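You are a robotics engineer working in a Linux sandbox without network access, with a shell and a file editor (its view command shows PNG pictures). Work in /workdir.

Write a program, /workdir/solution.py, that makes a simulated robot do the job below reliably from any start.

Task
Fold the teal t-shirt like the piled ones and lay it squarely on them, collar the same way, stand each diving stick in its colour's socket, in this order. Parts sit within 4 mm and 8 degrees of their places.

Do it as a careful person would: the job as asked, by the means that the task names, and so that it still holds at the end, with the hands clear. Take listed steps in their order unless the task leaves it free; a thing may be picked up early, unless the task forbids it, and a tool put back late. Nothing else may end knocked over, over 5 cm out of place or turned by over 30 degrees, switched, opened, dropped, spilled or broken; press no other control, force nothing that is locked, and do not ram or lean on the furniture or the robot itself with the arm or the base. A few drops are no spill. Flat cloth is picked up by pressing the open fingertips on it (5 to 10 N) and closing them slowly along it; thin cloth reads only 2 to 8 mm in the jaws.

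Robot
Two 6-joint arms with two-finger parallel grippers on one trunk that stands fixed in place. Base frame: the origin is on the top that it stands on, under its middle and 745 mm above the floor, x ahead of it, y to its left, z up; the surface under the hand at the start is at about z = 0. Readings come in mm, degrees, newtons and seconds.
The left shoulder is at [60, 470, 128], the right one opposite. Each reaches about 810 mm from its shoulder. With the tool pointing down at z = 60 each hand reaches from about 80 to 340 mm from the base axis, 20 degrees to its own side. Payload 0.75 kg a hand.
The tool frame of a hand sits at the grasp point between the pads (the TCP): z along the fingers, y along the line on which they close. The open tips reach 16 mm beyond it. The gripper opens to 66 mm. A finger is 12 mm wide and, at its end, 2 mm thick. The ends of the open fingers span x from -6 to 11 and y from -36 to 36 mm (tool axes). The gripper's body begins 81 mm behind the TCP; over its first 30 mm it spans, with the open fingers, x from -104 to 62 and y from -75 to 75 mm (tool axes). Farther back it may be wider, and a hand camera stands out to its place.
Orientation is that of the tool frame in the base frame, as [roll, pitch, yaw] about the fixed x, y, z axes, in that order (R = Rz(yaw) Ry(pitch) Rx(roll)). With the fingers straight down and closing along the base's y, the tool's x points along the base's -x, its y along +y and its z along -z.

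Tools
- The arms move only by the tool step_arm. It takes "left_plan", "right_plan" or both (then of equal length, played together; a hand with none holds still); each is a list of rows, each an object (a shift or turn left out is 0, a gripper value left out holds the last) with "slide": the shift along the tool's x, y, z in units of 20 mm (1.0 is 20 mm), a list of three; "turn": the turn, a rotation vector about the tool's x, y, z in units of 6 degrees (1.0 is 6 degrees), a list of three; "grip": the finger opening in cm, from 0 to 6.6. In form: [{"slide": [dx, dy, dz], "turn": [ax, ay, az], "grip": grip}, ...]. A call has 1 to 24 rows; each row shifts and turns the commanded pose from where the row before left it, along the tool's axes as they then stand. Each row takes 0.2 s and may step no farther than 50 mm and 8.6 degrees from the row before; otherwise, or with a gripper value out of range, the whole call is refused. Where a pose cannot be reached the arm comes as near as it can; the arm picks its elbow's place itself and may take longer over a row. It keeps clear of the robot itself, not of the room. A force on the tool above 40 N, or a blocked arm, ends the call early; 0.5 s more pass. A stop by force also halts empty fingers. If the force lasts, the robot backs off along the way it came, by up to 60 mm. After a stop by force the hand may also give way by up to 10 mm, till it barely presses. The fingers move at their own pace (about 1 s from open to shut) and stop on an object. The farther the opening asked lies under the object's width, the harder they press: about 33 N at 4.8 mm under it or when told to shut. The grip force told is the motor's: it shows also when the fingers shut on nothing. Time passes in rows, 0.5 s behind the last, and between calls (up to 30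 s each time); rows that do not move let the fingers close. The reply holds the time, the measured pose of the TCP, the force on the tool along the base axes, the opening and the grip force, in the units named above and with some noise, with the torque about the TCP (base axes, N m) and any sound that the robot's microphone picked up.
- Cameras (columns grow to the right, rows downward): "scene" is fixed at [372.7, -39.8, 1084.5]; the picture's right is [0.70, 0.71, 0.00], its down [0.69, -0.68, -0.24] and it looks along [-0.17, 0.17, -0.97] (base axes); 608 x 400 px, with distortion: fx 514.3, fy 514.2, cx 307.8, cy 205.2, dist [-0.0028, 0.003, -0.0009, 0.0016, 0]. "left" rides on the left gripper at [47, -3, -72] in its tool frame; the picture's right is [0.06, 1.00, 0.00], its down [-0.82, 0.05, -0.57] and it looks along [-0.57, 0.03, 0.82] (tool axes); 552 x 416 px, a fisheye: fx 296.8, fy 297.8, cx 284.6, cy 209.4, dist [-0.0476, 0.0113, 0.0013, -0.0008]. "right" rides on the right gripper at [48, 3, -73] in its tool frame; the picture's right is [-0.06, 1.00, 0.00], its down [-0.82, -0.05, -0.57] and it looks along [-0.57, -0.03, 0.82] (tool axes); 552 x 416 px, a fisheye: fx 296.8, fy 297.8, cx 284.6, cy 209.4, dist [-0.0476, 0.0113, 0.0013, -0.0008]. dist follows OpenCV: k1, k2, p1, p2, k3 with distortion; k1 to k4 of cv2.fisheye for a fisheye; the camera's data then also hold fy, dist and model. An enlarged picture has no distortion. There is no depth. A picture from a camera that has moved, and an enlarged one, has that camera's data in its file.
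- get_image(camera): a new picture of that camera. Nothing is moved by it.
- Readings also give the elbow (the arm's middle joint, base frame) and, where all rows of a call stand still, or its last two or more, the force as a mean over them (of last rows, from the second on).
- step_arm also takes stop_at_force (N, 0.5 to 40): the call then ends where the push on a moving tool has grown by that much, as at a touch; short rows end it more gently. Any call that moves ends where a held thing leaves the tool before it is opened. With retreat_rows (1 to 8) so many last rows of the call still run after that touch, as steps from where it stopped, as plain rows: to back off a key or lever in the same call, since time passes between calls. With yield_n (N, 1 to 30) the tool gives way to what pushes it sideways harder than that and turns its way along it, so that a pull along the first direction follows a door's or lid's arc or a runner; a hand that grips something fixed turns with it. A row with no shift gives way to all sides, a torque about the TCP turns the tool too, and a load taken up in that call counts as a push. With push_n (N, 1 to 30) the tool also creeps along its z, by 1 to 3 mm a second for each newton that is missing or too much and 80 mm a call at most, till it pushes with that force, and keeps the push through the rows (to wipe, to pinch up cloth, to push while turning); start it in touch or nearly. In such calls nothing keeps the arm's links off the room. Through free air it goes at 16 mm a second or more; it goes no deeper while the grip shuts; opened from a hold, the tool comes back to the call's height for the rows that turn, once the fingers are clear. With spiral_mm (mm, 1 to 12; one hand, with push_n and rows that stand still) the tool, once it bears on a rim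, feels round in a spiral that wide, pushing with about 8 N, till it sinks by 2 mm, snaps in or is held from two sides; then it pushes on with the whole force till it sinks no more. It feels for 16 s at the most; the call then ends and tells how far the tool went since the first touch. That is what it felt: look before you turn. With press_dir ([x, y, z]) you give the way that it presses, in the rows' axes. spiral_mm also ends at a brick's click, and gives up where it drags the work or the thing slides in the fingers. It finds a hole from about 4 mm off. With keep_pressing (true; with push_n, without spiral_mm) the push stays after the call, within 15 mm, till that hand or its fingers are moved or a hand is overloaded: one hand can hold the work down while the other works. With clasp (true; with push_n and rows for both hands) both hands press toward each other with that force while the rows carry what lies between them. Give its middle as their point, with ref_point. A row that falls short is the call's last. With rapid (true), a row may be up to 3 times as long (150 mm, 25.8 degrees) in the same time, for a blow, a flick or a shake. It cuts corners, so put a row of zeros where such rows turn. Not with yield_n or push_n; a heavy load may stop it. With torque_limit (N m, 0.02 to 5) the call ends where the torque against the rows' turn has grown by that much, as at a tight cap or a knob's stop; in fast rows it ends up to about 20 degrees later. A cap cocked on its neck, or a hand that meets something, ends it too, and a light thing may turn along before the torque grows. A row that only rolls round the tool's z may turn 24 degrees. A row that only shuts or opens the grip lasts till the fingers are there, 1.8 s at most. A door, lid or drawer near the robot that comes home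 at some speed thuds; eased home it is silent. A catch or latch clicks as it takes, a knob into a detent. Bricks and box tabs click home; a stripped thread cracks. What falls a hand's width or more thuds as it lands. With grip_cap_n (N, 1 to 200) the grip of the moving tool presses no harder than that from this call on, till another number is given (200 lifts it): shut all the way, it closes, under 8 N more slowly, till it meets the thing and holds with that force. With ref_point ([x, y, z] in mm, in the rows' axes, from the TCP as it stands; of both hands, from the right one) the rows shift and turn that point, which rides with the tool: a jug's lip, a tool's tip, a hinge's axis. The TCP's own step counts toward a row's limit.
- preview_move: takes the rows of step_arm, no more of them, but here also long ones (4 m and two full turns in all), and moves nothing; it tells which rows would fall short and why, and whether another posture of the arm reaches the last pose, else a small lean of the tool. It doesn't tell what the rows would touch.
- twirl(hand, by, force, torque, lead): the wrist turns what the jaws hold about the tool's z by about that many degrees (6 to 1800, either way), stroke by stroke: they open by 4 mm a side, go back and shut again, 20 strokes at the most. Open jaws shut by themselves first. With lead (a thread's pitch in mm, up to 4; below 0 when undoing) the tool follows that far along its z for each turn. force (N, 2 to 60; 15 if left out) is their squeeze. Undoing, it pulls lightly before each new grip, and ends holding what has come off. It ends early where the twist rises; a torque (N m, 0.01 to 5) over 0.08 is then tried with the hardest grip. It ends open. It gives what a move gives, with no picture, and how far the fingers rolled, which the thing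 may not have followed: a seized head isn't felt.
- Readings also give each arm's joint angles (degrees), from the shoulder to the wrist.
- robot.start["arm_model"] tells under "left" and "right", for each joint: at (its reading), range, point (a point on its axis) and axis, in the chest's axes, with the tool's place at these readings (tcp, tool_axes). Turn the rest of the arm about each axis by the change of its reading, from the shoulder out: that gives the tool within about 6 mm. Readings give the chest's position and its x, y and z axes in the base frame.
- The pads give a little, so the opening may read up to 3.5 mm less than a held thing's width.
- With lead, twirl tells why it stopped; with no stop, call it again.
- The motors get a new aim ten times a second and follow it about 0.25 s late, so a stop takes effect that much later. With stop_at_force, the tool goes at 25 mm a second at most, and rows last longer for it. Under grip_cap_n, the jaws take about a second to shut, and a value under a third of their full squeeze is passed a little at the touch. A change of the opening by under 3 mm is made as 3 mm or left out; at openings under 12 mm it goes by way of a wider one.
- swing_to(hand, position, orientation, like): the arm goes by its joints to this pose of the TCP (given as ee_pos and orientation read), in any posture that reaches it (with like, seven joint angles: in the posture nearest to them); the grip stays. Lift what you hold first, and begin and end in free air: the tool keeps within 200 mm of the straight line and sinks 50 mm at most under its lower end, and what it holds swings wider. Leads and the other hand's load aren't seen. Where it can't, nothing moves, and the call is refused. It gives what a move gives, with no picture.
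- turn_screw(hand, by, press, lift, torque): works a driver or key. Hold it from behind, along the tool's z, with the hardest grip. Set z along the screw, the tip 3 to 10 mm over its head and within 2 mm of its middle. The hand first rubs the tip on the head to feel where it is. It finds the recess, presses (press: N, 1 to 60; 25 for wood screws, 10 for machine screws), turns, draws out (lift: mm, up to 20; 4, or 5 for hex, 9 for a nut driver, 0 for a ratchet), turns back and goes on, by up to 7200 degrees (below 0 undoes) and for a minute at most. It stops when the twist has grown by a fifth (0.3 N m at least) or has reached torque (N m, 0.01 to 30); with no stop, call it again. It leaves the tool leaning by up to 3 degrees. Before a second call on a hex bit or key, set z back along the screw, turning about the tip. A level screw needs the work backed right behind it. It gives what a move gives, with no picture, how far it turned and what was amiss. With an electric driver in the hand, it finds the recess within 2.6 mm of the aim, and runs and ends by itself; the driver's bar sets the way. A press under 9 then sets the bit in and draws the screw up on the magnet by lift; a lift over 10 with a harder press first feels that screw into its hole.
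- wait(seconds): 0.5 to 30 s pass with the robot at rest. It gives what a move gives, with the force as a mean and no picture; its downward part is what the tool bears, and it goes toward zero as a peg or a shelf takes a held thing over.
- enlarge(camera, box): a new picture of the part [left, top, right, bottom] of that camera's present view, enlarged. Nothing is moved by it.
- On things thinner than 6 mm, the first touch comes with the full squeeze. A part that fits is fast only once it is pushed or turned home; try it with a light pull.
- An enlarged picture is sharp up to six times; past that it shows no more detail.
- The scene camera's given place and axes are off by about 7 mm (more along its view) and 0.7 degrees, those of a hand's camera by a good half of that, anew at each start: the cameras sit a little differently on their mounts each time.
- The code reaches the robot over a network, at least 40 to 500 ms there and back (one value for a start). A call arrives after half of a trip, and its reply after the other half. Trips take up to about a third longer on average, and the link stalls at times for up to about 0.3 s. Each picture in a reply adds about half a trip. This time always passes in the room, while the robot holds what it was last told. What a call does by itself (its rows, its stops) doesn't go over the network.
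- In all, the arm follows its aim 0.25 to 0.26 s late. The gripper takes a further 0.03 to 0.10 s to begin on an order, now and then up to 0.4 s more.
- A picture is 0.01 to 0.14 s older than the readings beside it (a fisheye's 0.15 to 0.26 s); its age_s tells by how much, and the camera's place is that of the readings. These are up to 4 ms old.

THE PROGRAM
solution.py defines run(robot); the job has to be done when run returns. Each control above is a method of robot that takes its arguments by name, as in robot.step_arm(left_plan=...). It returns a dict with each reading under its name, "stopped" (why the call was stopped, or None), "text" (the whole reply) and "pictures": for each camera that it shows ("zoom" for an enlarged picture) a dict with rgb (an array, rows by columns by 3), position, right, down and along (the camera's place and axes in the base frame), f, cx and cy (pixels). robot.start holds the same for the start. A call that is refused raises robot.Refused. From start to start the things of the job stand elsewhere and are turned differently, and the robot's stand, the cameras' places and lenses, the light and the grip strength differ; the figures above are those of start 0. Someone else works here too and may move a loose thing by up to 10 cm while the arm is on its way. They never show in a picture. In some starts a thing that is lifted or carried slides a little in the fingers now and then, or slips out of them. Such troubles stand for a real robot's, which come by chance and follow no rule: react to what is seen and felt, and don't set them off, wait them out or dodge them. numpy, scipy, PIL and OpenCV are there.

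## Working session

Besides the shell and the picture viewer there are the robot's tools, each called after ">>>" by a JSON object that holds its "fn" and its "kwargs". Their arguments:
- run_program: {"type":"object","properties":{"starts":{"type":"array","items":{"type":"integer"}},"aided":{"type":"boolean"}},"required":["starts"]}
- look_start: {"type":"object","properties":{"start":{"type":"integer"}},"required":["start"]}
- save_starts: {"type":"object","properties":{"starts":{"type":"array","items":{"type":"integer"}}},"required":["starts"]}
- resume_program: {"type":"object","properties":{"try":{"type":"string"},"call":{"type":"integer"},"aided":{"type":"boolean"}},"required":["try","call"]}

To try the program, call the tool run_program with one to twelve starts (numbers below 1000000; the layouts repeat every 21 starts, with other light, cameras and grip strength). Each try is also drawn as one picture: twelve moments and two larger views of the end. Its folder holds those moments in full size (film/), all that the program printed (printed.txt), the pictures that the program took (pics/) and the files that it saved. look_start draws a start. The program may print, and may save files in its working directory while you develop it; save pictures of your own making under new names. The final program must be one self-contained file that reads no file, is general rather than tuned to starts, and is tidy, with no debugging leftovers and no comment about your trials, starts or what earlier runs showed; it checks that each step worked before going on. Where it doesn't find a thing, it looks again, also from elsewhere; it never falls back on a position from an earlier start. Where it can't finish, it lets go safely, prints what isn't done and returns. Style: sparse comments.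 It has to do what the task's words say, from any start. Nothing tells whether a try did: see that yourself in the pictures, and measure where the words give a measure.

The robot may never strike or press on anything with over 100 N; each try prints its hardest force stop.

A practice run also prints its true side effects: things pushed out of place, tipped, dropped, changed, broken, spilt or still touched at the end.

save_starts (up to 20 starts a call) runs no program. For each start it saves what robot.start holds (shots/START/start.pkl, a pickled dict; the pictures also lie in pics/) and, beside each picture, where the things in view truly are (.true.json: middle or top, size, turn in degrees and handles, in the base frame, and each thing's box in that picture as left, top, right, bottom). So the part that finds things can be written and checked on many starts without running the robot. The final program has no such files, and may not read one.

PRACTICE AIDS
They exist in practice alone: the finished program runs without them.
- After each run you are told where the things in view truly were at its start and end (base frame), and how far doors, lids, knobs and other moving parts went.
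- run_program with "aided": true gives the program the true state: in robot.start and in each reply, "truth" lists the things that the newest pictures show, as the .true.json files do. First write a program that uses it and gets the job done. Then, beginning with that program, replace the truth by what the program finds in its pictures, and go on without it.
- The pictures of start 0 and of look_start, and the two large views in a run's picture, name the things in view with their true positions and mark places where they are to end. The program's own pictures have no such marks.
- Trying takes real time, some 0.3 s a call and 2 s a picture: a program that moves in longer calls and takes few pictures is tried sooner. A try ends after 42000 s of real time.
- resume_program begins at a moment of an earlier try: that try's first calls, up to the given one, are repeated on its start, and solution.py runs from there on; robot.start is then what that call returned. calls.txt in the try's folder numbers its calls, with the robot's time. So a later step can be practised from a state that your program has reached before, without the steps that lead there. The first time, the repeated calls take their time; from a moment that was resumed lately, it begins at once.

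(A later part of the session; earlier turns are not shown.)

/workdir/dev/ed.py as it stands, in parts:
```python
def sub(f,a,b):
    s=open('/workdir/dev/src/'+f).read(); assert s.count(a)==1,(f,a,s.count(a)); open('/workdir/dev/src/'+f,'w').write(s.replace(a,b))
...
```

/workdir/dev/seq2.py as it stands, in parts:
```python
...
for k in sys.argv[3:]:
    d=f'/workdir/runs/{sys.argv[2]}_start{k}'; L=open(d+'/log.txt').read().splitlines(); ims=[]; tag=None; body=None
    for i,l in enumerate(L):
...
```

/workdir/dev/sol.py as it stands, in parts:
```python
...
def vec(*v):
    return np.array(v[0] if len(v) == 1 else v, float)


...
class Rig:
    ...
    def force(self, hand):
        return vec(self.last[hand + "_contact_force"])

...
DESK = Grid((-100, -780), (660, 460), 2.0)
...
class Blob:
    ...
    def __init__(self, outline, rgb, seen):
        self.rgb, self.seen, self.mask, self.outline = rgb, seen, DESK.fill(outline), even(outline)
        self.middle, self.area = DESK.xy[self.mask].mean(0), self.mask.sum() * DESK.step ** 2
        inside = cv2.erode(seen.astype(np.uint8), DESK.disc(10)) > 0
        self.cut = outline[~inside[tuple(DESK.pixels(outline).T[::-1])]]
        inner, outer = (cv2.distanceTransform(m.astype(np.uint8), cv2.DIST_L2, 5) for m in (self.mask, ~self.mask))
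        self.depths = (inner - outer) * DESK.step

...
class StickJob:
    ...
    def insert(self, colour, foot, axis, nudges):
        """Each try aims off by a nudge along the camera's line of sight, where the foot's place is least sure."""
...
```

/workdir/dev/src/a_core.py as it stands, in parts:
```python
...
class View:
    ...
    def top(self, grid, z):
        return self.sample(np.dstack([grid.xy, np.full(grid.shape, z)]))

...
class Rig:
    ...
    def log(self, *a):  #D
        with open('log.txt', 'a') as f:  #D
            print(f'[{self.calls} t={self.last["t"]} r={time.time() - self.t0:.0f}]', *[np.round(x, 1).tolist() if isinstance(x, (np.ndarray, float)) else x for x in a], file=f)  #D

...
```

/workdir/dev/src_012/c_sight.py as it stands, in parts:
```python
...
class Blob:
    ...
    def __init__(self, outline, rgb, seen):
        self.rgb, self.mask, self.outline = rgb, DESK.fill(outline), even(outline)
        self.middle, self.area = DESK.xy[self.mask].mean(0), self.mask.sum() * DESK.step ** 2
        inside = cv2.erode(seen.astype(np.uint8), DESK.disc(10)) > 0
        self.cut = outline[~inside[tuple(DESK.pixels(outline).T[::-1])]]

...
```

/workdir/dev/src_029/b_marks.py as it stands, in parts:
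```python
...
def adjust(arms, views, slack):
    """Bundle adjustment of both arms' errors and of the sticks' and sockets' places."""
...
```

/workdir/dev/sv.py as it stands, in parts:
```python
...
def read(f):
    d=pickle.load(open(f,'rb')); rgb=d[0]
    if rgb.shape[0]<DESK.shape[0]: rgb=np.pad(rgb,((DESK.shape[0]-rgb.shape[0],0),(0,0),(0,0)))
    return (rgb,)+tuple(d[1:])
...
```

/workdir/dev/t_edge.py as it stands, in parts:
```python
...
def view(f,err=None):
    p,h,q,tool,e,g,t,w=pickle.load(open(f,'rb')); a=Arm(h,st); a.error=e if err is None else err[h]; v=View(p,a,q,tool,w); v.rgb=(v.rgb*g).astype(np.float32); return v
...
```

```bash
cd /workdir/dev; grep -n "def force" -A3 src/a_core.py; grep -n "counts" src/b_marks.py; cat > chk.py <<'EOF'
import symtable,builtins,ast,re
src=open('/workdir/solution.py').read(); top=symtable.symtable(src,'s','exec'); G={s.get_name() for s in top.get_symbols() if s.is_assigned() or s.is_imported() or s.is_namespace()}|set(dir(builtins))
def walk(t):
    for s in t.get_symbols():
        if s.is_global() and s.is_referenced() and s.get_name() not in G: print('undefined',t.get_name(),s.get_name())
    for c in t.get_children(): walk(c)
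walk(top); t=ast.parse(src)
stored={x.attr for x in ast.walk(t) if isinstance(x,ast.Attribute) and isinstance(x.ctx,ast.Store)}|{x.name for x in ast.walk(t) if isinstance(x,ast.FunctionDef)}
print('attrs never set',{x.attr for x in ast.walk(t) if isinstance(x,ast.Attribute) and x.attr not in stored and ast.unparse(x.value).split('.')[-1] in('self','rig','shirt','hands','blob','arm','view','left','right')})
print('attrs never read',{x.attr for x in ast.walk(t) if isinstance(x,ast.Attribute) and isinstance(x.ctx,ast.Store)}-{x.attr for x in ast.walk(t) if isinstance(x,ast.Attribute) and isinstance(x.ctx,ast.Load)})
EOF
python chk.py; sed -n 370,484p ../solution.py; sed -n 1848,1875p ../solution.py
```

```text
412:    def force(self, hand):
413-        return vec(self.last[hand + "_contact_force"])
414-
415-    def step(self, plans, **options):
83:    counts = {h: sum(len(i) for view, i, _, _ in data if view.arm.name == h) for h in arms}
84:    return dict(zip(names, points)), counts
126:        marks, counts = adjust(rig.arms, views, slack)
127:    rig.log('calibrated', counts, *[a.error for a in rig.arms.values()], 'res', np.median(np.abs(adjust.fit.fun[:-60])))  #D
undefined top self
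undefined top grid
attrs never set {'UPPER', 'BEND', 'FORE', 'HIGH', 'HAND', 'LOW', 'LEEWAY'}
attrs never read {'seen'}
# ---------------------------------------------------------------- robot

class Rig:
    """Moves the hands and takes pictures. Poses are true ones, corrected by the arms' calibration."""

    def __init__(self, robot):
        self.robot, self.last, self.started = robot, robot.start, time.time()
        self.arms = {name: Arm(name, robot.start) for name in ("left", "right")}
        self.gain, self.stuck = {name: np.ones(3) for name in self.arms}, set()

    def joints(self, hand):
        return np.delete(vec(self.last[hand + "_joint angles"]), 2)

    def read_pose(self, hand):
        roll, pitch, yaw = self.last[hand + "_orientation"]
        return vec(self.last[hand + "_ee_pos"]), spin("z", yaw) @ spin("y", pitch) @ spin("x", roll)

    def pose(self, hand):
        arm = self.arms[hand]
        return arm.shifted(self.read_pose(hand), self.joints(hand), arm.error[:6])

    def tips(self, hand):
        return tips_of(self.pose(hand))

    def width(self, hand):
        return self.last[hand + "_width"]

    def force(self, hand):
        return vec(self.last[hand + "_contact_force"])

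    def step(self, plans, **options):
        """Play rows; tells whether they ran to their end."""
        self.last = self.robot.step_arm(**{hand + "_plan": rows for hand, rows in plans.items()}, **options)
        return not self.last["stopped"]

    def move(self, left=None, right=None, stride=47, rest=0):
        """Take the hands, in step, through their waypoints (place, frame[, opening]); tells whether they got there."""
        ways = {h: w if isinstance(w, list) else [w] for h, w in (("left", left), ("right", right)) if w is not None}
        if not ways:
            return True
        for hand in ways:
            self.unlock(hand)
        start, tracks, openings, share = {h: self.read_pose(h) for h in ways}, {}, {}, np.linspace(0, 1, 25)[1:]
        for hand, points in ways.items():
            arm, q, track = self.arms[hand], self.joints(hand), [start[hand]]
            for point in points:
                end, goal = arm.nearest(point[:2], q)
                path, q = arm.route(q, track[-1], arm.shifted(end, goal, -arm.error[:6]))
                track += [along_path(track[-1:] + path, t) for t in share]
            tracks[hand], openings[hand] = track, [point[2:] for point in points]
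        cost = np.max([[max(norm(a[0] - b[0]) / stride, norm(turn_between(a[1], b[1])) / 8.0, 1e-5)
                        for a, b in zip(track, track[1:])] for track in tracks.values()], 0)
        spent = np.r_[0, np.cumsum(cost)]
        times = np.interp(np.linspace(0, spent[-1], int(spent[-1]) + 2)[1:], spent, np.linspace(0, 1, len(spent)))
        plans = {}
        for hand, track in tracks.items():
            poses = [start[hand]] + [along_path(track, t) for t in times]
            plans[hand] = [row(a[1].T @ (b[0] - a[0]), turn_between(a[1], b[1]),
                               *openings[hand][int(t * len(openings[hand]) - 1e-6)])
                           for a, b, t in zip(poses, poses[1:], times)] + [row()] * rest
        for i in range(0, len(times) + rest, 24):
            done, t = self.step({hand: rows[i:i + 24] for hand, rows in plans.items()}), times[min(i + 23, len(times) - 1)]
            behind = {h for h, track in tracks.items() if norm(self.read_pose(h)[0] - along_path(track, t)[0]) > 55}
            self.stuck = self.stuck.difference(tracks).union(behind if done else ())
            if behind or not done:
                return False
        return True

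    def unlock(self, hand):
        """An elbow or a wrist that has snapped straight only comes free in a move by the joints."""
        arm, q = self.arms[hand], self.joints(hand)
        if q[2] < arm.BEND - 3:
            q[1:3] = q[1] - 35, 55
        elif hand in self.stuck and abs(q[4]) < 15:
            q[1], q[3:] = q[1] - 25, (0, 35, np.clip(q[3] + q[5], -120, 120))
        else:
            return
        place, frame = arm.forward(q)
        with suppress(self.robot.Refused):
            self.last = self.robot.swing_to(hand=hand, position=place.tolist(), like=np.insert(q, 2, 0).tolist(),
                                            orientation=Rotation.from_matrix(frame).as_euler("xyz", True).tolist())

    def settle(self, tolerance, tries, **goals):
        """Make up for the joints' sag and friction."""
        for _ in range(tries):
            off = {h: goal[:2] for h, goal in goals.items() if norm(self.pose(h)[0] - goal[0]) > tolerance}
            if not off or not self.move(**off):
                break

    def grip(self, hands, opening, rows=3):
        return self.step({h: [row(opening=opening)] * rows for h in hands})

    def look(self, hand):
        picture = self.robot.get_image(camera=hand)["pictures"][hand]
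        view = View(picture, self.arms[hand], self.joints(hand), self.read_pose(hand), self.width(hand))
        self.gain[hand] = view.balance(self.gain[hand])
        return view


def row(slide=(0, 0, 0.02), turn=(0, 0, 0), opening=None):
    step = {"slide": [float(x) / 20 for x in slide], "turn": [float(x) / 6 for x in turn]}
    return step if opening is None else {**step, "grip": float(opening) / 10}


def viewing_pose(arm, target, distance, swing=0.0, slant=0.0, roll=0.0):
    """Tool pose that has the target in the part of the picture that the fingers leave free.

    The line of sight leans by slant from the vertical, away from the shoulder turned by swing.
    """
    azimuth = arm.toward(target) + swing
    sight = aim(azimuth, 90 - slant, roll)
    frame = sight @ spin("y", 15)
    return vec(target) - sight[:, 2] * distance - frame @ CAMERA, frame


# ---------------------------------------------------------------- the job

def stand_clear(rig):
    """Open the fingers and take both hands out of the way."""
    for hand in ("right", "left"):
        p, frame = rig.pose(hand)
        if rig.width(hand) < 30:
            rig.grip([hand], 40, 1)
        rig.move(**{hand: [(at(p, max(p[2], 240)), frame), park(rig, hand)]})


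def run(robot):
    rig, marks, shirt = Rig(robot), {}, None
    for part in ("t-shirt", "diving sticks"):
        try:
            marks = marks or calibrate(rig)
            if part == "t-shirt":
                shirt = ShirtJob(rig, marks)
                shirt.run()
            else:
                StickJob(rig, marks, shirt and shirt.pile).run()
        except (Trouble, robot.Refused) as trouble:
            print(f"Not done ({part}): {trouble}")
        stand_clear(rig)
```

```bash
cd /workdir/dev; grep -n "survey(" src/*.py | cut -c1-140; sed -n 80,85p src/b_marks.py; python - <<'EOF'
import sys; sys.path.insert(0,'/workdir/dev')
from ed import *
sub(A,'''    def force(self, hand):
        return vec(self.last[hand + "_contact_force"])
''','''    def force(self, hand): return vec(self.last[hand + "_contact_force"])  #D
''')
sub(B,'''    counts = {h: sum(len(i) for view, i, _, _ in data if view.arm.name == h) for h in arms}
    return dict(zip(names, points)), counts
''','''    return dict(zip(names, points))
''')
sub(B,"marks, counts = adjust(","marks = adjust(")
sub(B,"rig.log('calibrated', counts, ","rig.log('calibrated', ")
sub(C,"self.rgb, self.seen, self.mask, self.outline = rgb, seen, DESK.fill","self.rgb, self.mask, self.outline = rgb, DESK.fill")
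EOF
grep -n "adjust(" src/*.py | cut -c1-120; python build.py; sed "s/L=open(d+'\/log.txt').read().splitlines();/L=open(d+'\/log.txt').read().split('RESULT')[0].splitlines()+[''];/" seq2.py > seq2a.py; python seq2a.py /tmp/c.png 029 317 325 334 316; python -c "
import cv2; im=cv2.imread('/tmp/c.png'); cv2.imwrite('/tmp/c.png',cv2.resize(im,None,fx=.85,fy=.85,interpolation=cv2.INTER_AREA))"
```

```text
src/c_sight.py:75:def survey(rig, hand, spots, select, z, others=(), views=()):
src/c_sight.py:242:        blob = survey(rig, "left", [spot], pick_pile, PILE_TOP - 10, [(220, -60), (200, 220), (350, 80), (250, -220)])
src/e_shirt.py:95:        self.shirt = survey(rig, "right", spots, pick_shirt, relief, [(300, 0), (300, -620), (250, 200), (450, -300)])
src/e_shirt.py:111:        self.shirt = survey(rig, "left", [], pick_shirt, relief, views=views) or self.shirt
    for name, arm in arms.items():
        arm.error = errors[name]
    adjust.fit, adjust.spread = r, spread  #D
    counts = {h: sum(len(i) for view, i, _, _ in data if view.arm.name == h) for h in arms}
    return dict(zip(names, points)), counts

src/b_marks.py:54:def adjust(arms, views, slack):
src/b_marks.py:125:        marks = adjust(rig.arms, views, slack)
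```

View /tmp/c.png

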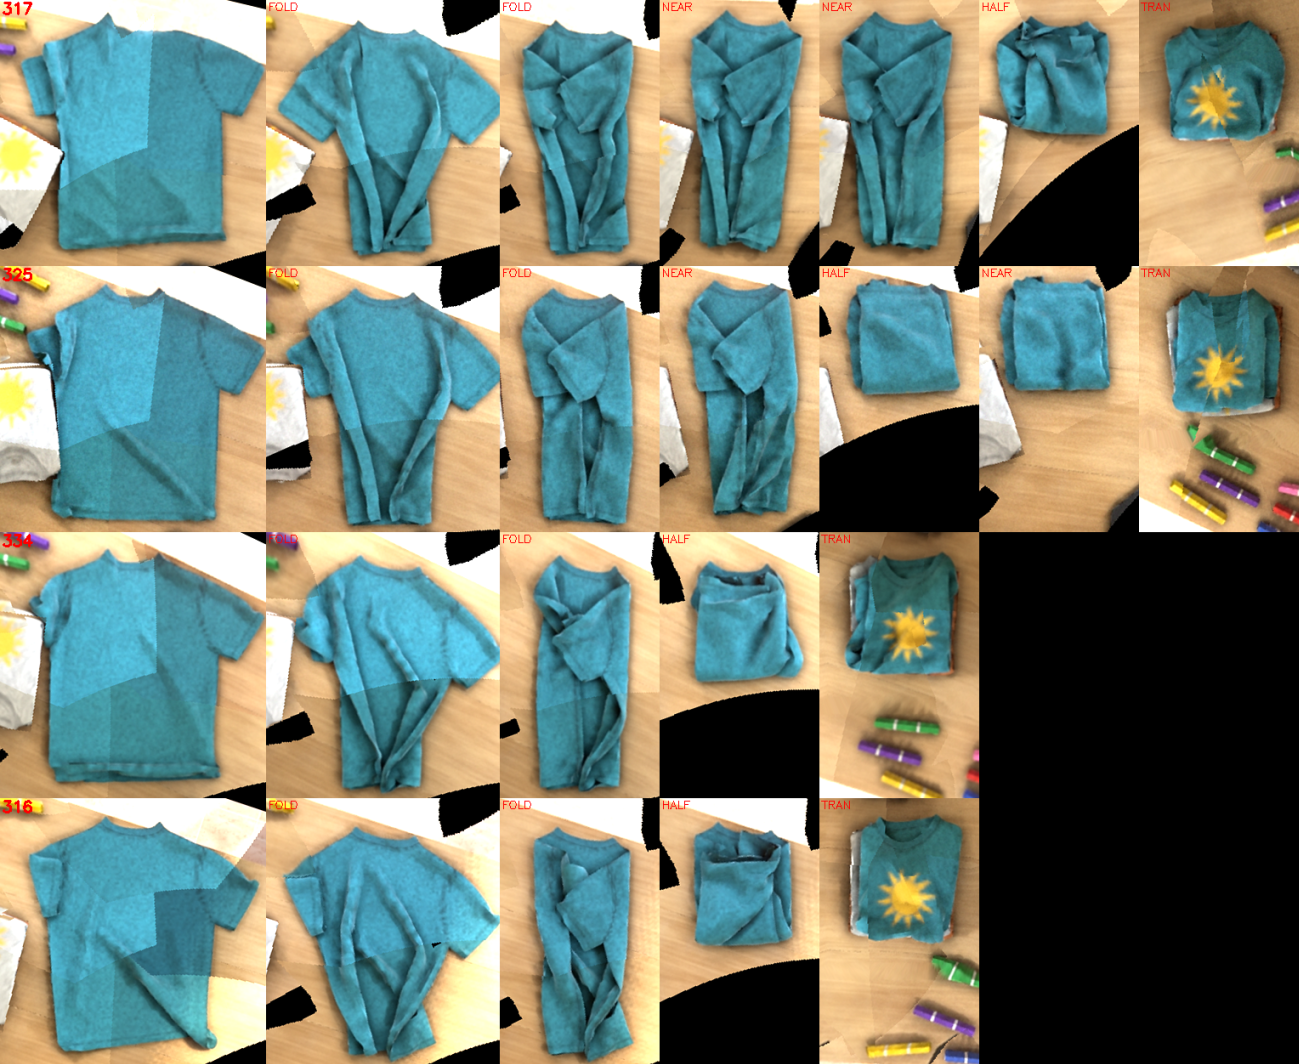

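```bash
cd /workdir/dev; wc -l src/*; sed -n 1,60p src/a_core.py; grep -n "TIME_ALLOWED\|TIME_TO_FOLD\|time_left\|real_time\|monotonic\|time\.time" src/*.py; cat src/z_main.py
```

```text
   507 src/a_core.py
   130 src/b_marks.py
   263 src/c_sight.py
   231 src/d_cloth.py
   480 src/e_shirt.py
   345 src/f_sticks.py
    30 src/z_main.py
  1986 total
"""Fold the teal t-shirt onto the pile, then stand the diving sticks in their sockets.

Lengths are in mm, angles in degrees, places in the robot's base frame.
"""
import itertools
import time
from collections import namedtuple
from contextlib import suppress

import cv2
import numpy as np
from scipy.ndimage import map_coordinates
from scipy.optimize import least_squares
from scipy.spatial.distance import cdist
from scipy.spatial.transform import Rotation
import os, pickle  #D

# Real seconds that the shirt may take with all its attempts, and that one attempt takes at worst.
TIME_ALLOWED, TIME_TO_FOLD = 8000.0, 4000.0


class Trouble(Exception):
    """A step that could not be carried out."""


class Upset(Trouble):
    """The cloth has slipped, or is not where it was seen."""


# ---------------------------------------------------------------- geometry

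def vec(*v):
    return np.array(v[0] if len(v) == 1 else v, float)


UP = vec(0, 0, 1)
TOOL = vec([[0, 0, 1], [0, 1, 0], [-1, 0, 0]])
TIP, CAMERA = 16.0, vec(47, 0, -72)
norm = np.linalg.norm


def unit(v):
    return vec(v) / (norm(v) + 1e-12)


def at(p, z):
    return vec(p[0], p[1], z)


def heading(v):
    return np.degrees(np.arctan2(v[1], v[0]))


def bearing(angle):
    return vec(np.cos(np.radians(angle)), np.sin(np.radians(angle)))


def left_of(v):
    return vec(-v[1], v[0])

src/a_core.py:19:TIME_ALLOWED, TIME_TO_FOLD = 8000.0, 4000.0
src/a_core.py:377:        self.robot, self.last, self.started = robot, robot.start, time.time()
src/a_core.py:380:        self.calls, self.t0, self.truth = 0, time.time(), {t['name']: t for t in robot.start.get('truth', [])}  #D
src/a_core.py:384:            print(f'[{self.calls} t={self.last["t"]} r={time.time() - self.t0:.0f}]', *[np.round(x, 1).tolist() if isinstance(x, (np.ndarray, float)) else x for x in a], file=f)  #D
src/e_shirt.py:31:        self.deadline = rig.started + TIME_ALLOWED
src/e_shirt.py:240:        return (self.deadline - time.time()) / TIME_TO_FOLD
src/f_sticks.py:340:                if time.time() < self.rig.started + 1.2 * TIME_ALLOWED:


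# ---------------------------------------------------------------- the job

def stand_clear(rig):
    """Open the fingers and take both hands out of the way."""
    for hand in ("right", "left"):
        p, frame = rig.pose(hand)
        if rig.width(hand) < 30:
            rig.grip([hand], 40, 1)
        rig.move(**{hand: [(at(p, max(p[2], 240)), frame), park(rig, hand)]})


def run(robot):
    rig, marks, shirt = Rig(robot), {}, None
    for part in ("t-shirt", "diving sticks"):
        try:
            marks = marks or calibrate(rig)
            if part == "t-shirt":
                shirt = ShirtJob(rig, marks)
                shirt.run()
            else:
                StickJob(rig, marks, shirt and shirt.pile).run()
        except (Trouble, robot.Refused) as trouble:
            rig.log('TROUBLE', trouble)  #D
            print(f"Not done ({part}): {trouble}")
        except Exception as e:  #D
            import traceback; rig.log(traceback.format_exc()); print('EXC', repr(e)[:100], [(x.name, x.lineno) for x in traceback.extract_tb(e.__traceback__)][-2:])  #D
        stand_clear(rig)
    rig.log('END', [(n, t.get('centre'), t.get('tilt')) for n, t in rig.truth.items()])  #D
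```

```bash
cd /workdir/dev; grep -v '#D$' src/e_shirt.py | sed -n '225,480p'; sed -n 325,345p src/f_sticks.py; grep -n "views" src/c_sight.py | head -40
```

```text
    def folds_left(self):
        return (self.deadline - time.time()) / TIME_TO_FOLD

    def spread(self):
        """Returns the frame of the shirt once it lies flat on its front."""
        self.hem_near, drapes, choosy = None, 0, self.folds_left() > 1.25
        while self.folds_left() > 0:
            hem = self.hem_near and find_hem(self.shirt, *self.hem_near)
            if drapes and self.shirt.area > FLAT_AREA:
                hem = self.corners_toward(self.lane, -1)
            body = hem and self.flat_frame(hem, 11 + 3 * drapes)
            if body and (face_up(self.shirt) or choosy and self.shirt.area < SMOOTH_AREA):
                hem, choosy, self.lead = None, False, self.neck_point(Frame(body.place(LENGTH, 0), body.angle))
            elif body and self.spare_reach(body.place(*FOLD_CORNER))[0] > -75:
                return body
            elif drapes and not body:
                collar = find_collar(self.shirt, 110, 3.3)
                if collar is None:
                    hem = None
                elif drapes > 1 or abs(wrap(collar.angle - self.lane.angle)) > 60:
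                    hem, self.lead = None, self.neck_point(collar)
            self.hem_near = hem and (Frame(hem[1], heading(hem[0] - hem[1]) - 90), 130)
            try:
                if hem is None or drapes > 1:
                    self.hem_near, drapes = None, 0
                    ends = self.draw_out()
                    if ends:
                        self.lay_by_diagonal(*ends)
                else:
                    drapes += 1
                    self.lay_by_hem(hem)
            except Upset:  #F
                self.look()
        raise Trouble("the t-shirt could not be spread out")

    def follow(self, body, radius=30, turn=18):
        """The body's frame, moved along with the collar."""
        collar = find_collar(self.shirt, 75, 3.6, Frame(body.place(LENGTH, 0), body.angle), radius, turn)
        if collar is None:
            return body
        angle = collar.angle if abs(wrap(collar.angle - body.angle)) > 18 else body.angle
        return Frame(collar.origin - bearing(angle) * LENGTH, angle)

    def persist(self, step, body):
        """Carry out a step of the folding; it is tried again where the shirt has merely moved or been missed."""
        for _ in range(3):
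            if self.folds_left() < -0.1:
                raise Trouble("there was no time left to fold the t-shirt")
            area, middle = self.shirt.area, self.shirt.middle
            try:
                return step(body)
            except Upset:  #F
                shift = self.look().middle - middle
                body = self.follow(Frame(body.origin + shift * (norm(shift) > 30), body.angle), 50, 40)
                if abs(self.shirt.area / area - 1) > 0.22:
                    break
        self.lead = self.neck_point(Frame(body.place(LENGTH, 0), body.angle))
        raise Upset("the folding came undone")

    def fold_in(self, body, side, edge, line, least, height, back):
        """Turn the cloth at a point of the edge over the line w = line, and carry it at least that far past it."""
        depth = THIN_PINCH / 2 - 2
        s, w = body.local(self.hands.spot(self.shirt, edge, depth))
        free = side * (w - line) - THIN_PINCH / 2
        radius, middle = (free + max(free, least)) / 2, line - side * max(least - free, 0) / 2
        arc = [at(body.place(max(s, 28) - back * (1 - share) / 2, middle + side * radius * share), z)
               for share, z in ((0.7, 14 + radius / 2), (0, 14 + radius * 0.75), (-0.7, height + radius * 0.35), (-1, height))]
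        self.hands.transport(self.shirt, {"right": (edge, body.angle - side * 90)}, [arc], THIN_PINCH, depth, 28, TURNING)

    def fold_flaps(self, body, edges, lines, leasts, height, back=0, slack=26):
        folds = [fold for fold in zip((1, -1), edges, lines, leasts) if fold[0] * (body.local(fold[1])[1] - fold[2]) > slack]
        for fold in folds:
            self.fold_in(body, *fold, height, back)
        if folds:
            self.look(body.places([(95, 0), (325, 0)]))
            body = self.follow(body)
        return body

    def fold_sides(self, body):
        s, w = body.local(self.shirt.outline).T
        middle = np.clip((w[s < s.min() + 100].max() + w[s < s.min() + 100].min()) / 2, -10, 10)
        edges = [self.shirt.farthest(side * body.axes[1], np.abs(s - body.local(corner)[0] - HEM_AT) < 6)
                 for side, corner in zip((1, -1), self.corners_toward(body, -1))]
        self.sleeves = np.maximum(self.sleeves, [(side * w[np.abs(s - SLEEVE_AT - 20) < 8]).max(initial=0) for side in (1, -1)])
        body = self.fold_flaps(body, edges, (middle + HEM_FOLD, middle - HEM_FOLD), (48, 48), 16)
        # Where only the upper layer came along, the side still stands out.
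        s = body.local(self.shirt.outline)[:, 0]
        edges = [self.shirt.farthest(side * body.axes[1], np.abs(s - s.min() - 62) < 8) for side in (1, -1)]
        return self.fold_flaps(body, edges, (HEM_FOLD, -HEM_FOLD), (42, 42), 18, slack=35)

    def fold_sleeves(self, body):
        """The sides have drawn the sleeves inward, so these are carried by the length they had lying flat."""
        s = body.local(self.shirt.outline)[:, 0]
        edges = [self.shirt.farthest(side * body.axes[1], np.abs(s - SLEEVE_AT) < 6) for side in (1, -1)]
        lengths = np.clip(self.sleeves - THIN_PINCH + 2 - SLEEVE_FOLD, 70, 134)
        return self.fold_flaps(body, edges, (SLEEVE_FOLD, -SLEEVE_FOLD), lengths, 20, SLEEVE_BACK)

    def end_grips(self, frame, way, depth, apart=None):
        """Grips for both hands at the shirt's near (-1) or far (1) end, and the s and w of the pinches."""
        s, w = frame.local(self.shirt.outline).T
        end = w[way * s > (way * s).max() - 55]
        if np.ptp(end) > 90:
            middle, apart = (end.max() + end.min()) / 2, apart or np.clip(np.ptp(end) / 2 - 20, 52, 66)
            cramped = np.clip(150 - self.right.distance(frame.place(s.min() + depth, middle - apart)), 0, 28) * (way < 0)
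            grips = {hand: (self.shirt.farthest(way * frame.axes[0], np.abs(w - middle - off) < 4), frame.angle + 180 * (way > 0))
                     for hand, off in (("left", apart), ("right", cramped - apart))}
            s, w = frame.local([self.hands.spot(self.shirt, edge, depth) for edge, _ in grips.values()]).T
            if w[0] - w[1] > 66:
                return grips, s, w
        raise Upset("the shirt's end is not square")

    def swung(self, body, near_end):
        """Where the right hand should draw the near end, so that the shirt swings toward the left hand."""
        collar, length = body.place(LENGTH, 0), norm(body.place(LENGTH, 0) - near_end)

        def trailing(end):
            return Frame(end.origin - unit(collar - end.origin) * (LENGTH - length), heading(collar - end.origin))

        def margins(end):
            moved, s = trailing(end), LENGTH - length
            drag, aside = norm(collar - end.origin) - length, abs(Frame(near_end, heading(collar - near_end)).local(end.origin)[1])
            return (self.spare_reach(moved.places([(s + 16, 60), (max(s, CREASE) + 20, 66)])),
                    self.spare_for_two(moved)[1] + 10 + s, end.origin[0] - 70, self.right.distance(moved.place(s + 16, -55)) - 160,
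                    off_pile(self.pile, moved.places([(x, 84) for x in np.linspace(s, LENGTH, 20)])).min() * 2,
                    drag - 0.35 * aside, 45 - (drag + aside) / 5)

        return trailing(roomiest(margins, near_end[0] + np.arange(-120, 1, 5), near_end[1] + np.arange(-30, 141, 5), [0]))

    def draw_nearer(self, body):
        """Bring the folded shirt within the left hand's reach."""
        for allowed in (12, 20):
            _, s, w = self.end_grips(body, -1, 16)
            short = -min(self.spare_reach(body.place(s[0], w[0]))[0], self.spare_for_two(body)[1] + 6 + max(s[0] - 60, 0))
            if short < allowed:
                break
            edge = self.shirt.farthest(-body.axes[0], np.abs(body.local(self.shirt.outline)[:, 1] - w.mean()) < 4)
            length, moved = norm(body.place(LENGTH, 0) - edge), self.swung(body, edge)
            way = [at(edge + body.axes[0] * 35, length / 6), at(moved.place(LENGTH - length * 0.92 + 30, 0), length / 4),
                   at(moved.place(LENGTH - length + 30, 0), 18)]
            self.hands.transport(self.shirt, {"right": (edge, body.angle)}, [way], 36, 16, 25)
            self.look(moved.places([(95, 0), (325, 0)]))
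            body = self.follow(moved, 60)
        return body

    def fold_half(self, body):
        body, depth = self.draw_nearer(body), HEM_PINCH / 2 - 2
        grips, s, w = self.end_grips(body, -1, depth)
        root = s + HEM_PINCH / 2
        run, shift = 2 * (CREASE - root), self.end_grips(body, 1, depth)[2].mean() - w.mean()
        arc = [self.in_reach(both(body, root + run * f, w + shift * f, 24 + run.mean() * z), 778)
               for f, z in ((0.08, 0.12), (0.28, 0.31), (0.5, 0.38), (0.72, 0.31), (0.92, 0.13), (1, 0))]
        self.hands.transport(self.shirt, grips, [arc], HEM_PINCH, depth, 35, TURNING)
        self.look([body.place(CREASE + 110, 0)])
        return self.follow(body)

    def lay_on_pile(self, body):
        """Hang the folded shirt from its fold and draw it onto the pile."""
        collar = Frame(body.place(LENGTH, 0), body.angle)
        s, w = collar.local(self.shirt.outline).T
        end = w[s < s.min() + 55]
        frame = Frame(collar.origin, collar.angle - heading((200, (end.max() + end.min()) / 2)))
        s, w = frame.local(self.shirt.outline).T
        length, width, depth = -s.min(), np.ptp(w), THICK_PINCH / 2 * np.cos(np.radians(SCOOPING.scoop))
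        if abs(length - PILE_LENGTH) > 50 or abs(width - PILE_WIDTH) > 50:
            raise Upset("the folded shirt is out of shape")
        grips, onto = self.end_grips(frame, -1, depth, FOLD_GRIP)[0], Frame(self.pile.place(-3, 2), self.pile.angle + 1.2)

        def legs(start, spots):
            s, w = frame.local(spots).T
            free = -s - 6
            top, end = PILE_TOP + free + 45, free + (PILE_LENGTH - length) / 2 + 8
            lifting = [self.in_reach(both(frame, s + ahead, w, z), 750) for ahead, z in ((35, 75), (80, 175), (100, top))]
            lifting += [both(onto, x, w, z) for x, z in ((30, top), (start, top), (start, top - 45 + min(start * 0.6, 0)))]
            laying = [both(onto, end * f, w, PILE_TOP + free * z) for f, z in ((0.2, 0.86), (0.5, 0.58), (0.76, 0.3))]
            return [lifting, laying + [both(onto, end, w, PILE_TOP + 24)]]

        spots = self.hands.spots(self.shirt, grips, depth)
        start = min((-25, -5, 15), key=lambda x: self.hands.plan(grips, spots, legs(x, spots), SCOOPING)[0] + 1.25 * x)
        self.hands.transport(self.shirt, grips, lambda pinched: legs(start, pinched), THICK_PINCH, depth, 30, SCOOPING)
        self.look_at_pile()

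    def turn_onto_pile(self, body):
        rig = self.rig
        body = self.draw_nearer(body)
        rig.move(right=park(rig, "right"))
        self.pile = self.hands.pile = find_pile(rig, self.pile.place(PILE_LENGTH / 2, 0))
        rig.move(left=ASIDE)
        self.lay_on_pile(body)

    def flaw(self):
        """The worst flaw of the shirt's shape and of its place on the pile; 1 is the limit."""
        shirt, size = self.shirt, vec(PILE_LENGTH, PILE_WIDTH)
        frame = squared(shirt.outline, self.pile.angle)[0]
        collar = find_collar(shirt, 75, 5.0, Frame(frame.origin, frame.angle + 180), 55, 30) if face_up(shirt) else None
        own, placed = frame.local(shirt.outline), self.pile.local(shirt.outline) - (PILE_LENGTH / 2, 0)
        overhang = np.r_[placed.max(0), -placed.min(0)] - np.tile(size / 2, 2)
        sun = coloured(shirt.rgb, "yellow") & shirt.mask
        shape = np.inf if collar is None else vec(
            *np.abs(np.ptp(own, axis=0) - size) / 22, (1 - shirt.area / np.ptp(own, axis=0).prod()) / 0.18,
            abs(frame.local(collar.origin)[1]) / 22, abs(wrap(collar.angle - frame.angle - 180)) / 13,
            abs(frame.local(DESK.xy[sun].mean(0))[1]) / 17, creases(shirt, sun, frame) / 1350, sticking_out(own) / 16)
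        place = vec(overhang.max() / 18, -overhang.min() / 22, abs(wrap(frame.angle - self.pile.angle)) / 7.6)
        flaw = max(np.max(shape), place.max())
        print("The t-shirt measures {:.0f} x {:.0f} mm, its edges lie {:+.0f} to {:+.0f} mm from the pile's, and its worst "
              "flaw is {:.0%} of the limit.".format(*np.ptp(own, axis=0), overhang.min(), overhang.max(), flaw))
        return flaw

    def run(self):
        """A shirt that ends up untidy is taken off the pile and folded afresh."""
        while True:
            try:
                body, self.sleeves = self.spread(), vec(0, 0)
                for step in (self.fold_sides, self.fold_sleeves, self.fold_half, self.turn_onto_pile):
                    body = self.persist(step, body)
                if self.flaw() < (1.05 if self.folds_left() > 1 else 1.15):
                    return
            except Upset:  #F
                self.look()
            if self.folds_left() < 0.7:
                raise Trouble("the t-shirt does not lie neatly on the pile")

    def order(self):
        """The sticks yet to be stood; the sockets that are easiest to get at between other sticks come last."""
        p, frame = by_tips((5 - GRIP_FROM_MIDDLE, 0, 5), aim(0, 45))
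        foot = frame.T @ (vec(STICK_LENGTH / 2, 0, STICK_AXIS) - p)
        todo, order = [c for c in STICKS if c not in self.standing], []
        while todo:
            scores = [self.upright(c, aim(0, 135), foot, self.obstacles(c, todo))[0] if c in self.holes else 0 for c in todo]
            self.rig.log('order', todo, vec(scores))  #D
            order.insert(0, todo.pop(np.argmax(scores)))
        return order

    def run(self):
        for _ in range(3):
            for colour in self.order():
                if time.time() < self.rig.started + 1.2 * TIME_ALLOWED:
                    self.stand_up(colour)
            self.check()
            if len(self.standing) == len(STICKS):
                return
        raise Trouble("not standing in their sockets: the " + ", ".join(set(STICKS) - self.standing) + " stick")
11:def mosaic(views, grid, z):
14:    for view in views:
75:def survey(rig, hand, spots, select, z, others=(), views=()):
77:    views, spots, others, blob = [v for v in views if v is not None], list(spots), list(others), None
79:        views += [v for v in (look_at(rig, hand, at(spot, np.min(z)), 400) for spot in spots) if v is not None]
80:        blob = select(views, *mosaic(views, DESK, z))
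81:        if blob is not None and len(blob.cut) > 2 and len(views) < 7:
82:            spots = [blob.cut[np.argmin(norm(blob.cut - blob.cut.mean(0), axis=1))] + [7 * len(views), 0]]
88:        blob.views, blob.height = views, z
90:        rig.log('survey', hand, len(views), 'area', round(blob.area), 'cut', len(blob.cut))  #D
94:def pick_shirt(views, rgb, seen):
204:def pick_pile(views, rgb, seen):
253:def table_edge(views):
256:    for view in views:
```

```bash
cd /workdir/dev; sed -n 94,104p src/c_sight.py; sed -n 204,216p src/c_sight.py; grep -n "pick_shirt\|pick_pile\|select" src/*.py
```

```text
def pick_shirt(views, rgb, seen):
    mask = tidy(coloured(rgb, "teal") & seen, DESK, 6, 10)
    blobs = [Blob(o, rgb, seen) for o in DESK.outlines(mask)[:4] if len(o) > 100]
    dark = [b for b in blobs if np.median(rgb[b.mask].max(1)) < 190 and b.middle[0] < 580 and b.area > 2500]
    return dark[0] if dark else None


def revised(shirt, view, z):
    """The shirt's outline brought up to date with a close view of a part of it."""
    rgb, seen = view.top(DESK, z)
    eye, teal = view.pose()[0], coloured(rgb, "teal")
def pick_pile(views, rgb, seen):
    """The pale blob round a yellow print."""
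    _, saturation, value = cv2.cvtColor(rgb, cv2.COLOR_RGB2HSV).transpose(2, 0, 1)
    for sun in DESK.outlines(sun_print(rgb, seen))[:3]:
        middle, _, length, width, _ = measure(sun)
        radius = norm(DESK.xy - middle, axis=2)
        about = seen & (radius > 55) & (radius < 110) & ~coloured(rgb, "teal")
        if not 45 < width < length + 1 < 100 or about.sum() < 3000:
            continue
        white, wood = np.percentile(saturation[about], 25), np.median(saturation[seen & (radius > 150)])
        pale = seen & (saturation < (white + wood) / 2) & (value > 0.55 * np.median(value[about]))
        mask = tidy(tidy((pale & (radius < 215)) | (radius < 46), DESK, 4, 16), DESK, 30, 1)
        for outline in DESK.outlines(mask):
src/c_sight.py:75:def survey(rig, hand, spots, select, z, others=(), views=()):
src/c_sight.py:76:    """Pictures from above until the thing that select() picks is seen whole; None if it is nowhere."""
src/c_sight.py:80:        blob = select(views, *mosaic(views, DESK, z))
src/c_sight.py:94:def pick_shirt(views, rgb, seen):
src/c_sight.py:204:def pick_pile(views, rgb, seen):
src/c_sight.py:242:        blob = survey(rig, "left", [spot], pick_pile, PILE_TOP - 10, [(220, -60), (200, 220), (350, 80), (250, -220)])
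src/e_shirt.py:95:        self.shirt = survey(rig, "right", spots, pick_shirt, relief, [(300, 0), (300, -620), (250, 200), (450, -300)])
src/e_shirt.py:111:        self.shirt = survey(rig, "left", [], pick_shirt, relief, views=views) or self.shirt
```

```bash
cd /workdir/dev; cp -r src src_029plus; sed -i 's/def pick_shirt(views, rgb, seen)/def pick_shirt(rgb, seen)/; s/def pick_pile(views, rgb, seen)/def pick_pile(rgb, seen)/; s/blob = select(views, \*mosaic(views, DESK, z))/blob = select(*mosaic(views, DESK, z))/' src/c_sight.py
sed -n 94,99p src/c_sight.py | grep -c views; sed -n 204,222p src/c_sight.py | grep views
sed -i 's/^TIME_ALLOWED, TIME_TO_FOLD = .*/TIME_ALLOWED, TIME_TO_FOLD = 4900.0, 2500.0/' src/a_core.py
python build.py final; cp ../solution.py sol.py; python chk.py; time timeout 100 python fake3.py 1 2>&1 | tail -8; grep -n "TIME_ALLOWED" ../solution.py; grep -c "#D\|#F" ../solution.py; wc ../solution.py
```

```text
0
undefined top self
undefined top grid
attrs never set {'LEEWAY', 'HAND', 'BEND', 'LOW', 'UPPER', 'FORE', 'HIGH'}
attrs never read set()
The t-shirt measures 228 x 188 mm, its edges lie -7 to +14 mm from the pile's, and its worst flaw is 75% of the limit.
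1 end 358.4 True
18:TIME_ALLOWED, TIME_TO_FOLD = 4900.0, 2500.0
1107:        self.deadline = rig.started + TIME_ALLOWED
1836:                if time.time() < self.rig.started + 1.2 * TIME_ALLOWED:
0
 1867 12543 98274 ../solution.py
real	0m27.517s
user	0m36.877s
sys	0m0.762s
```

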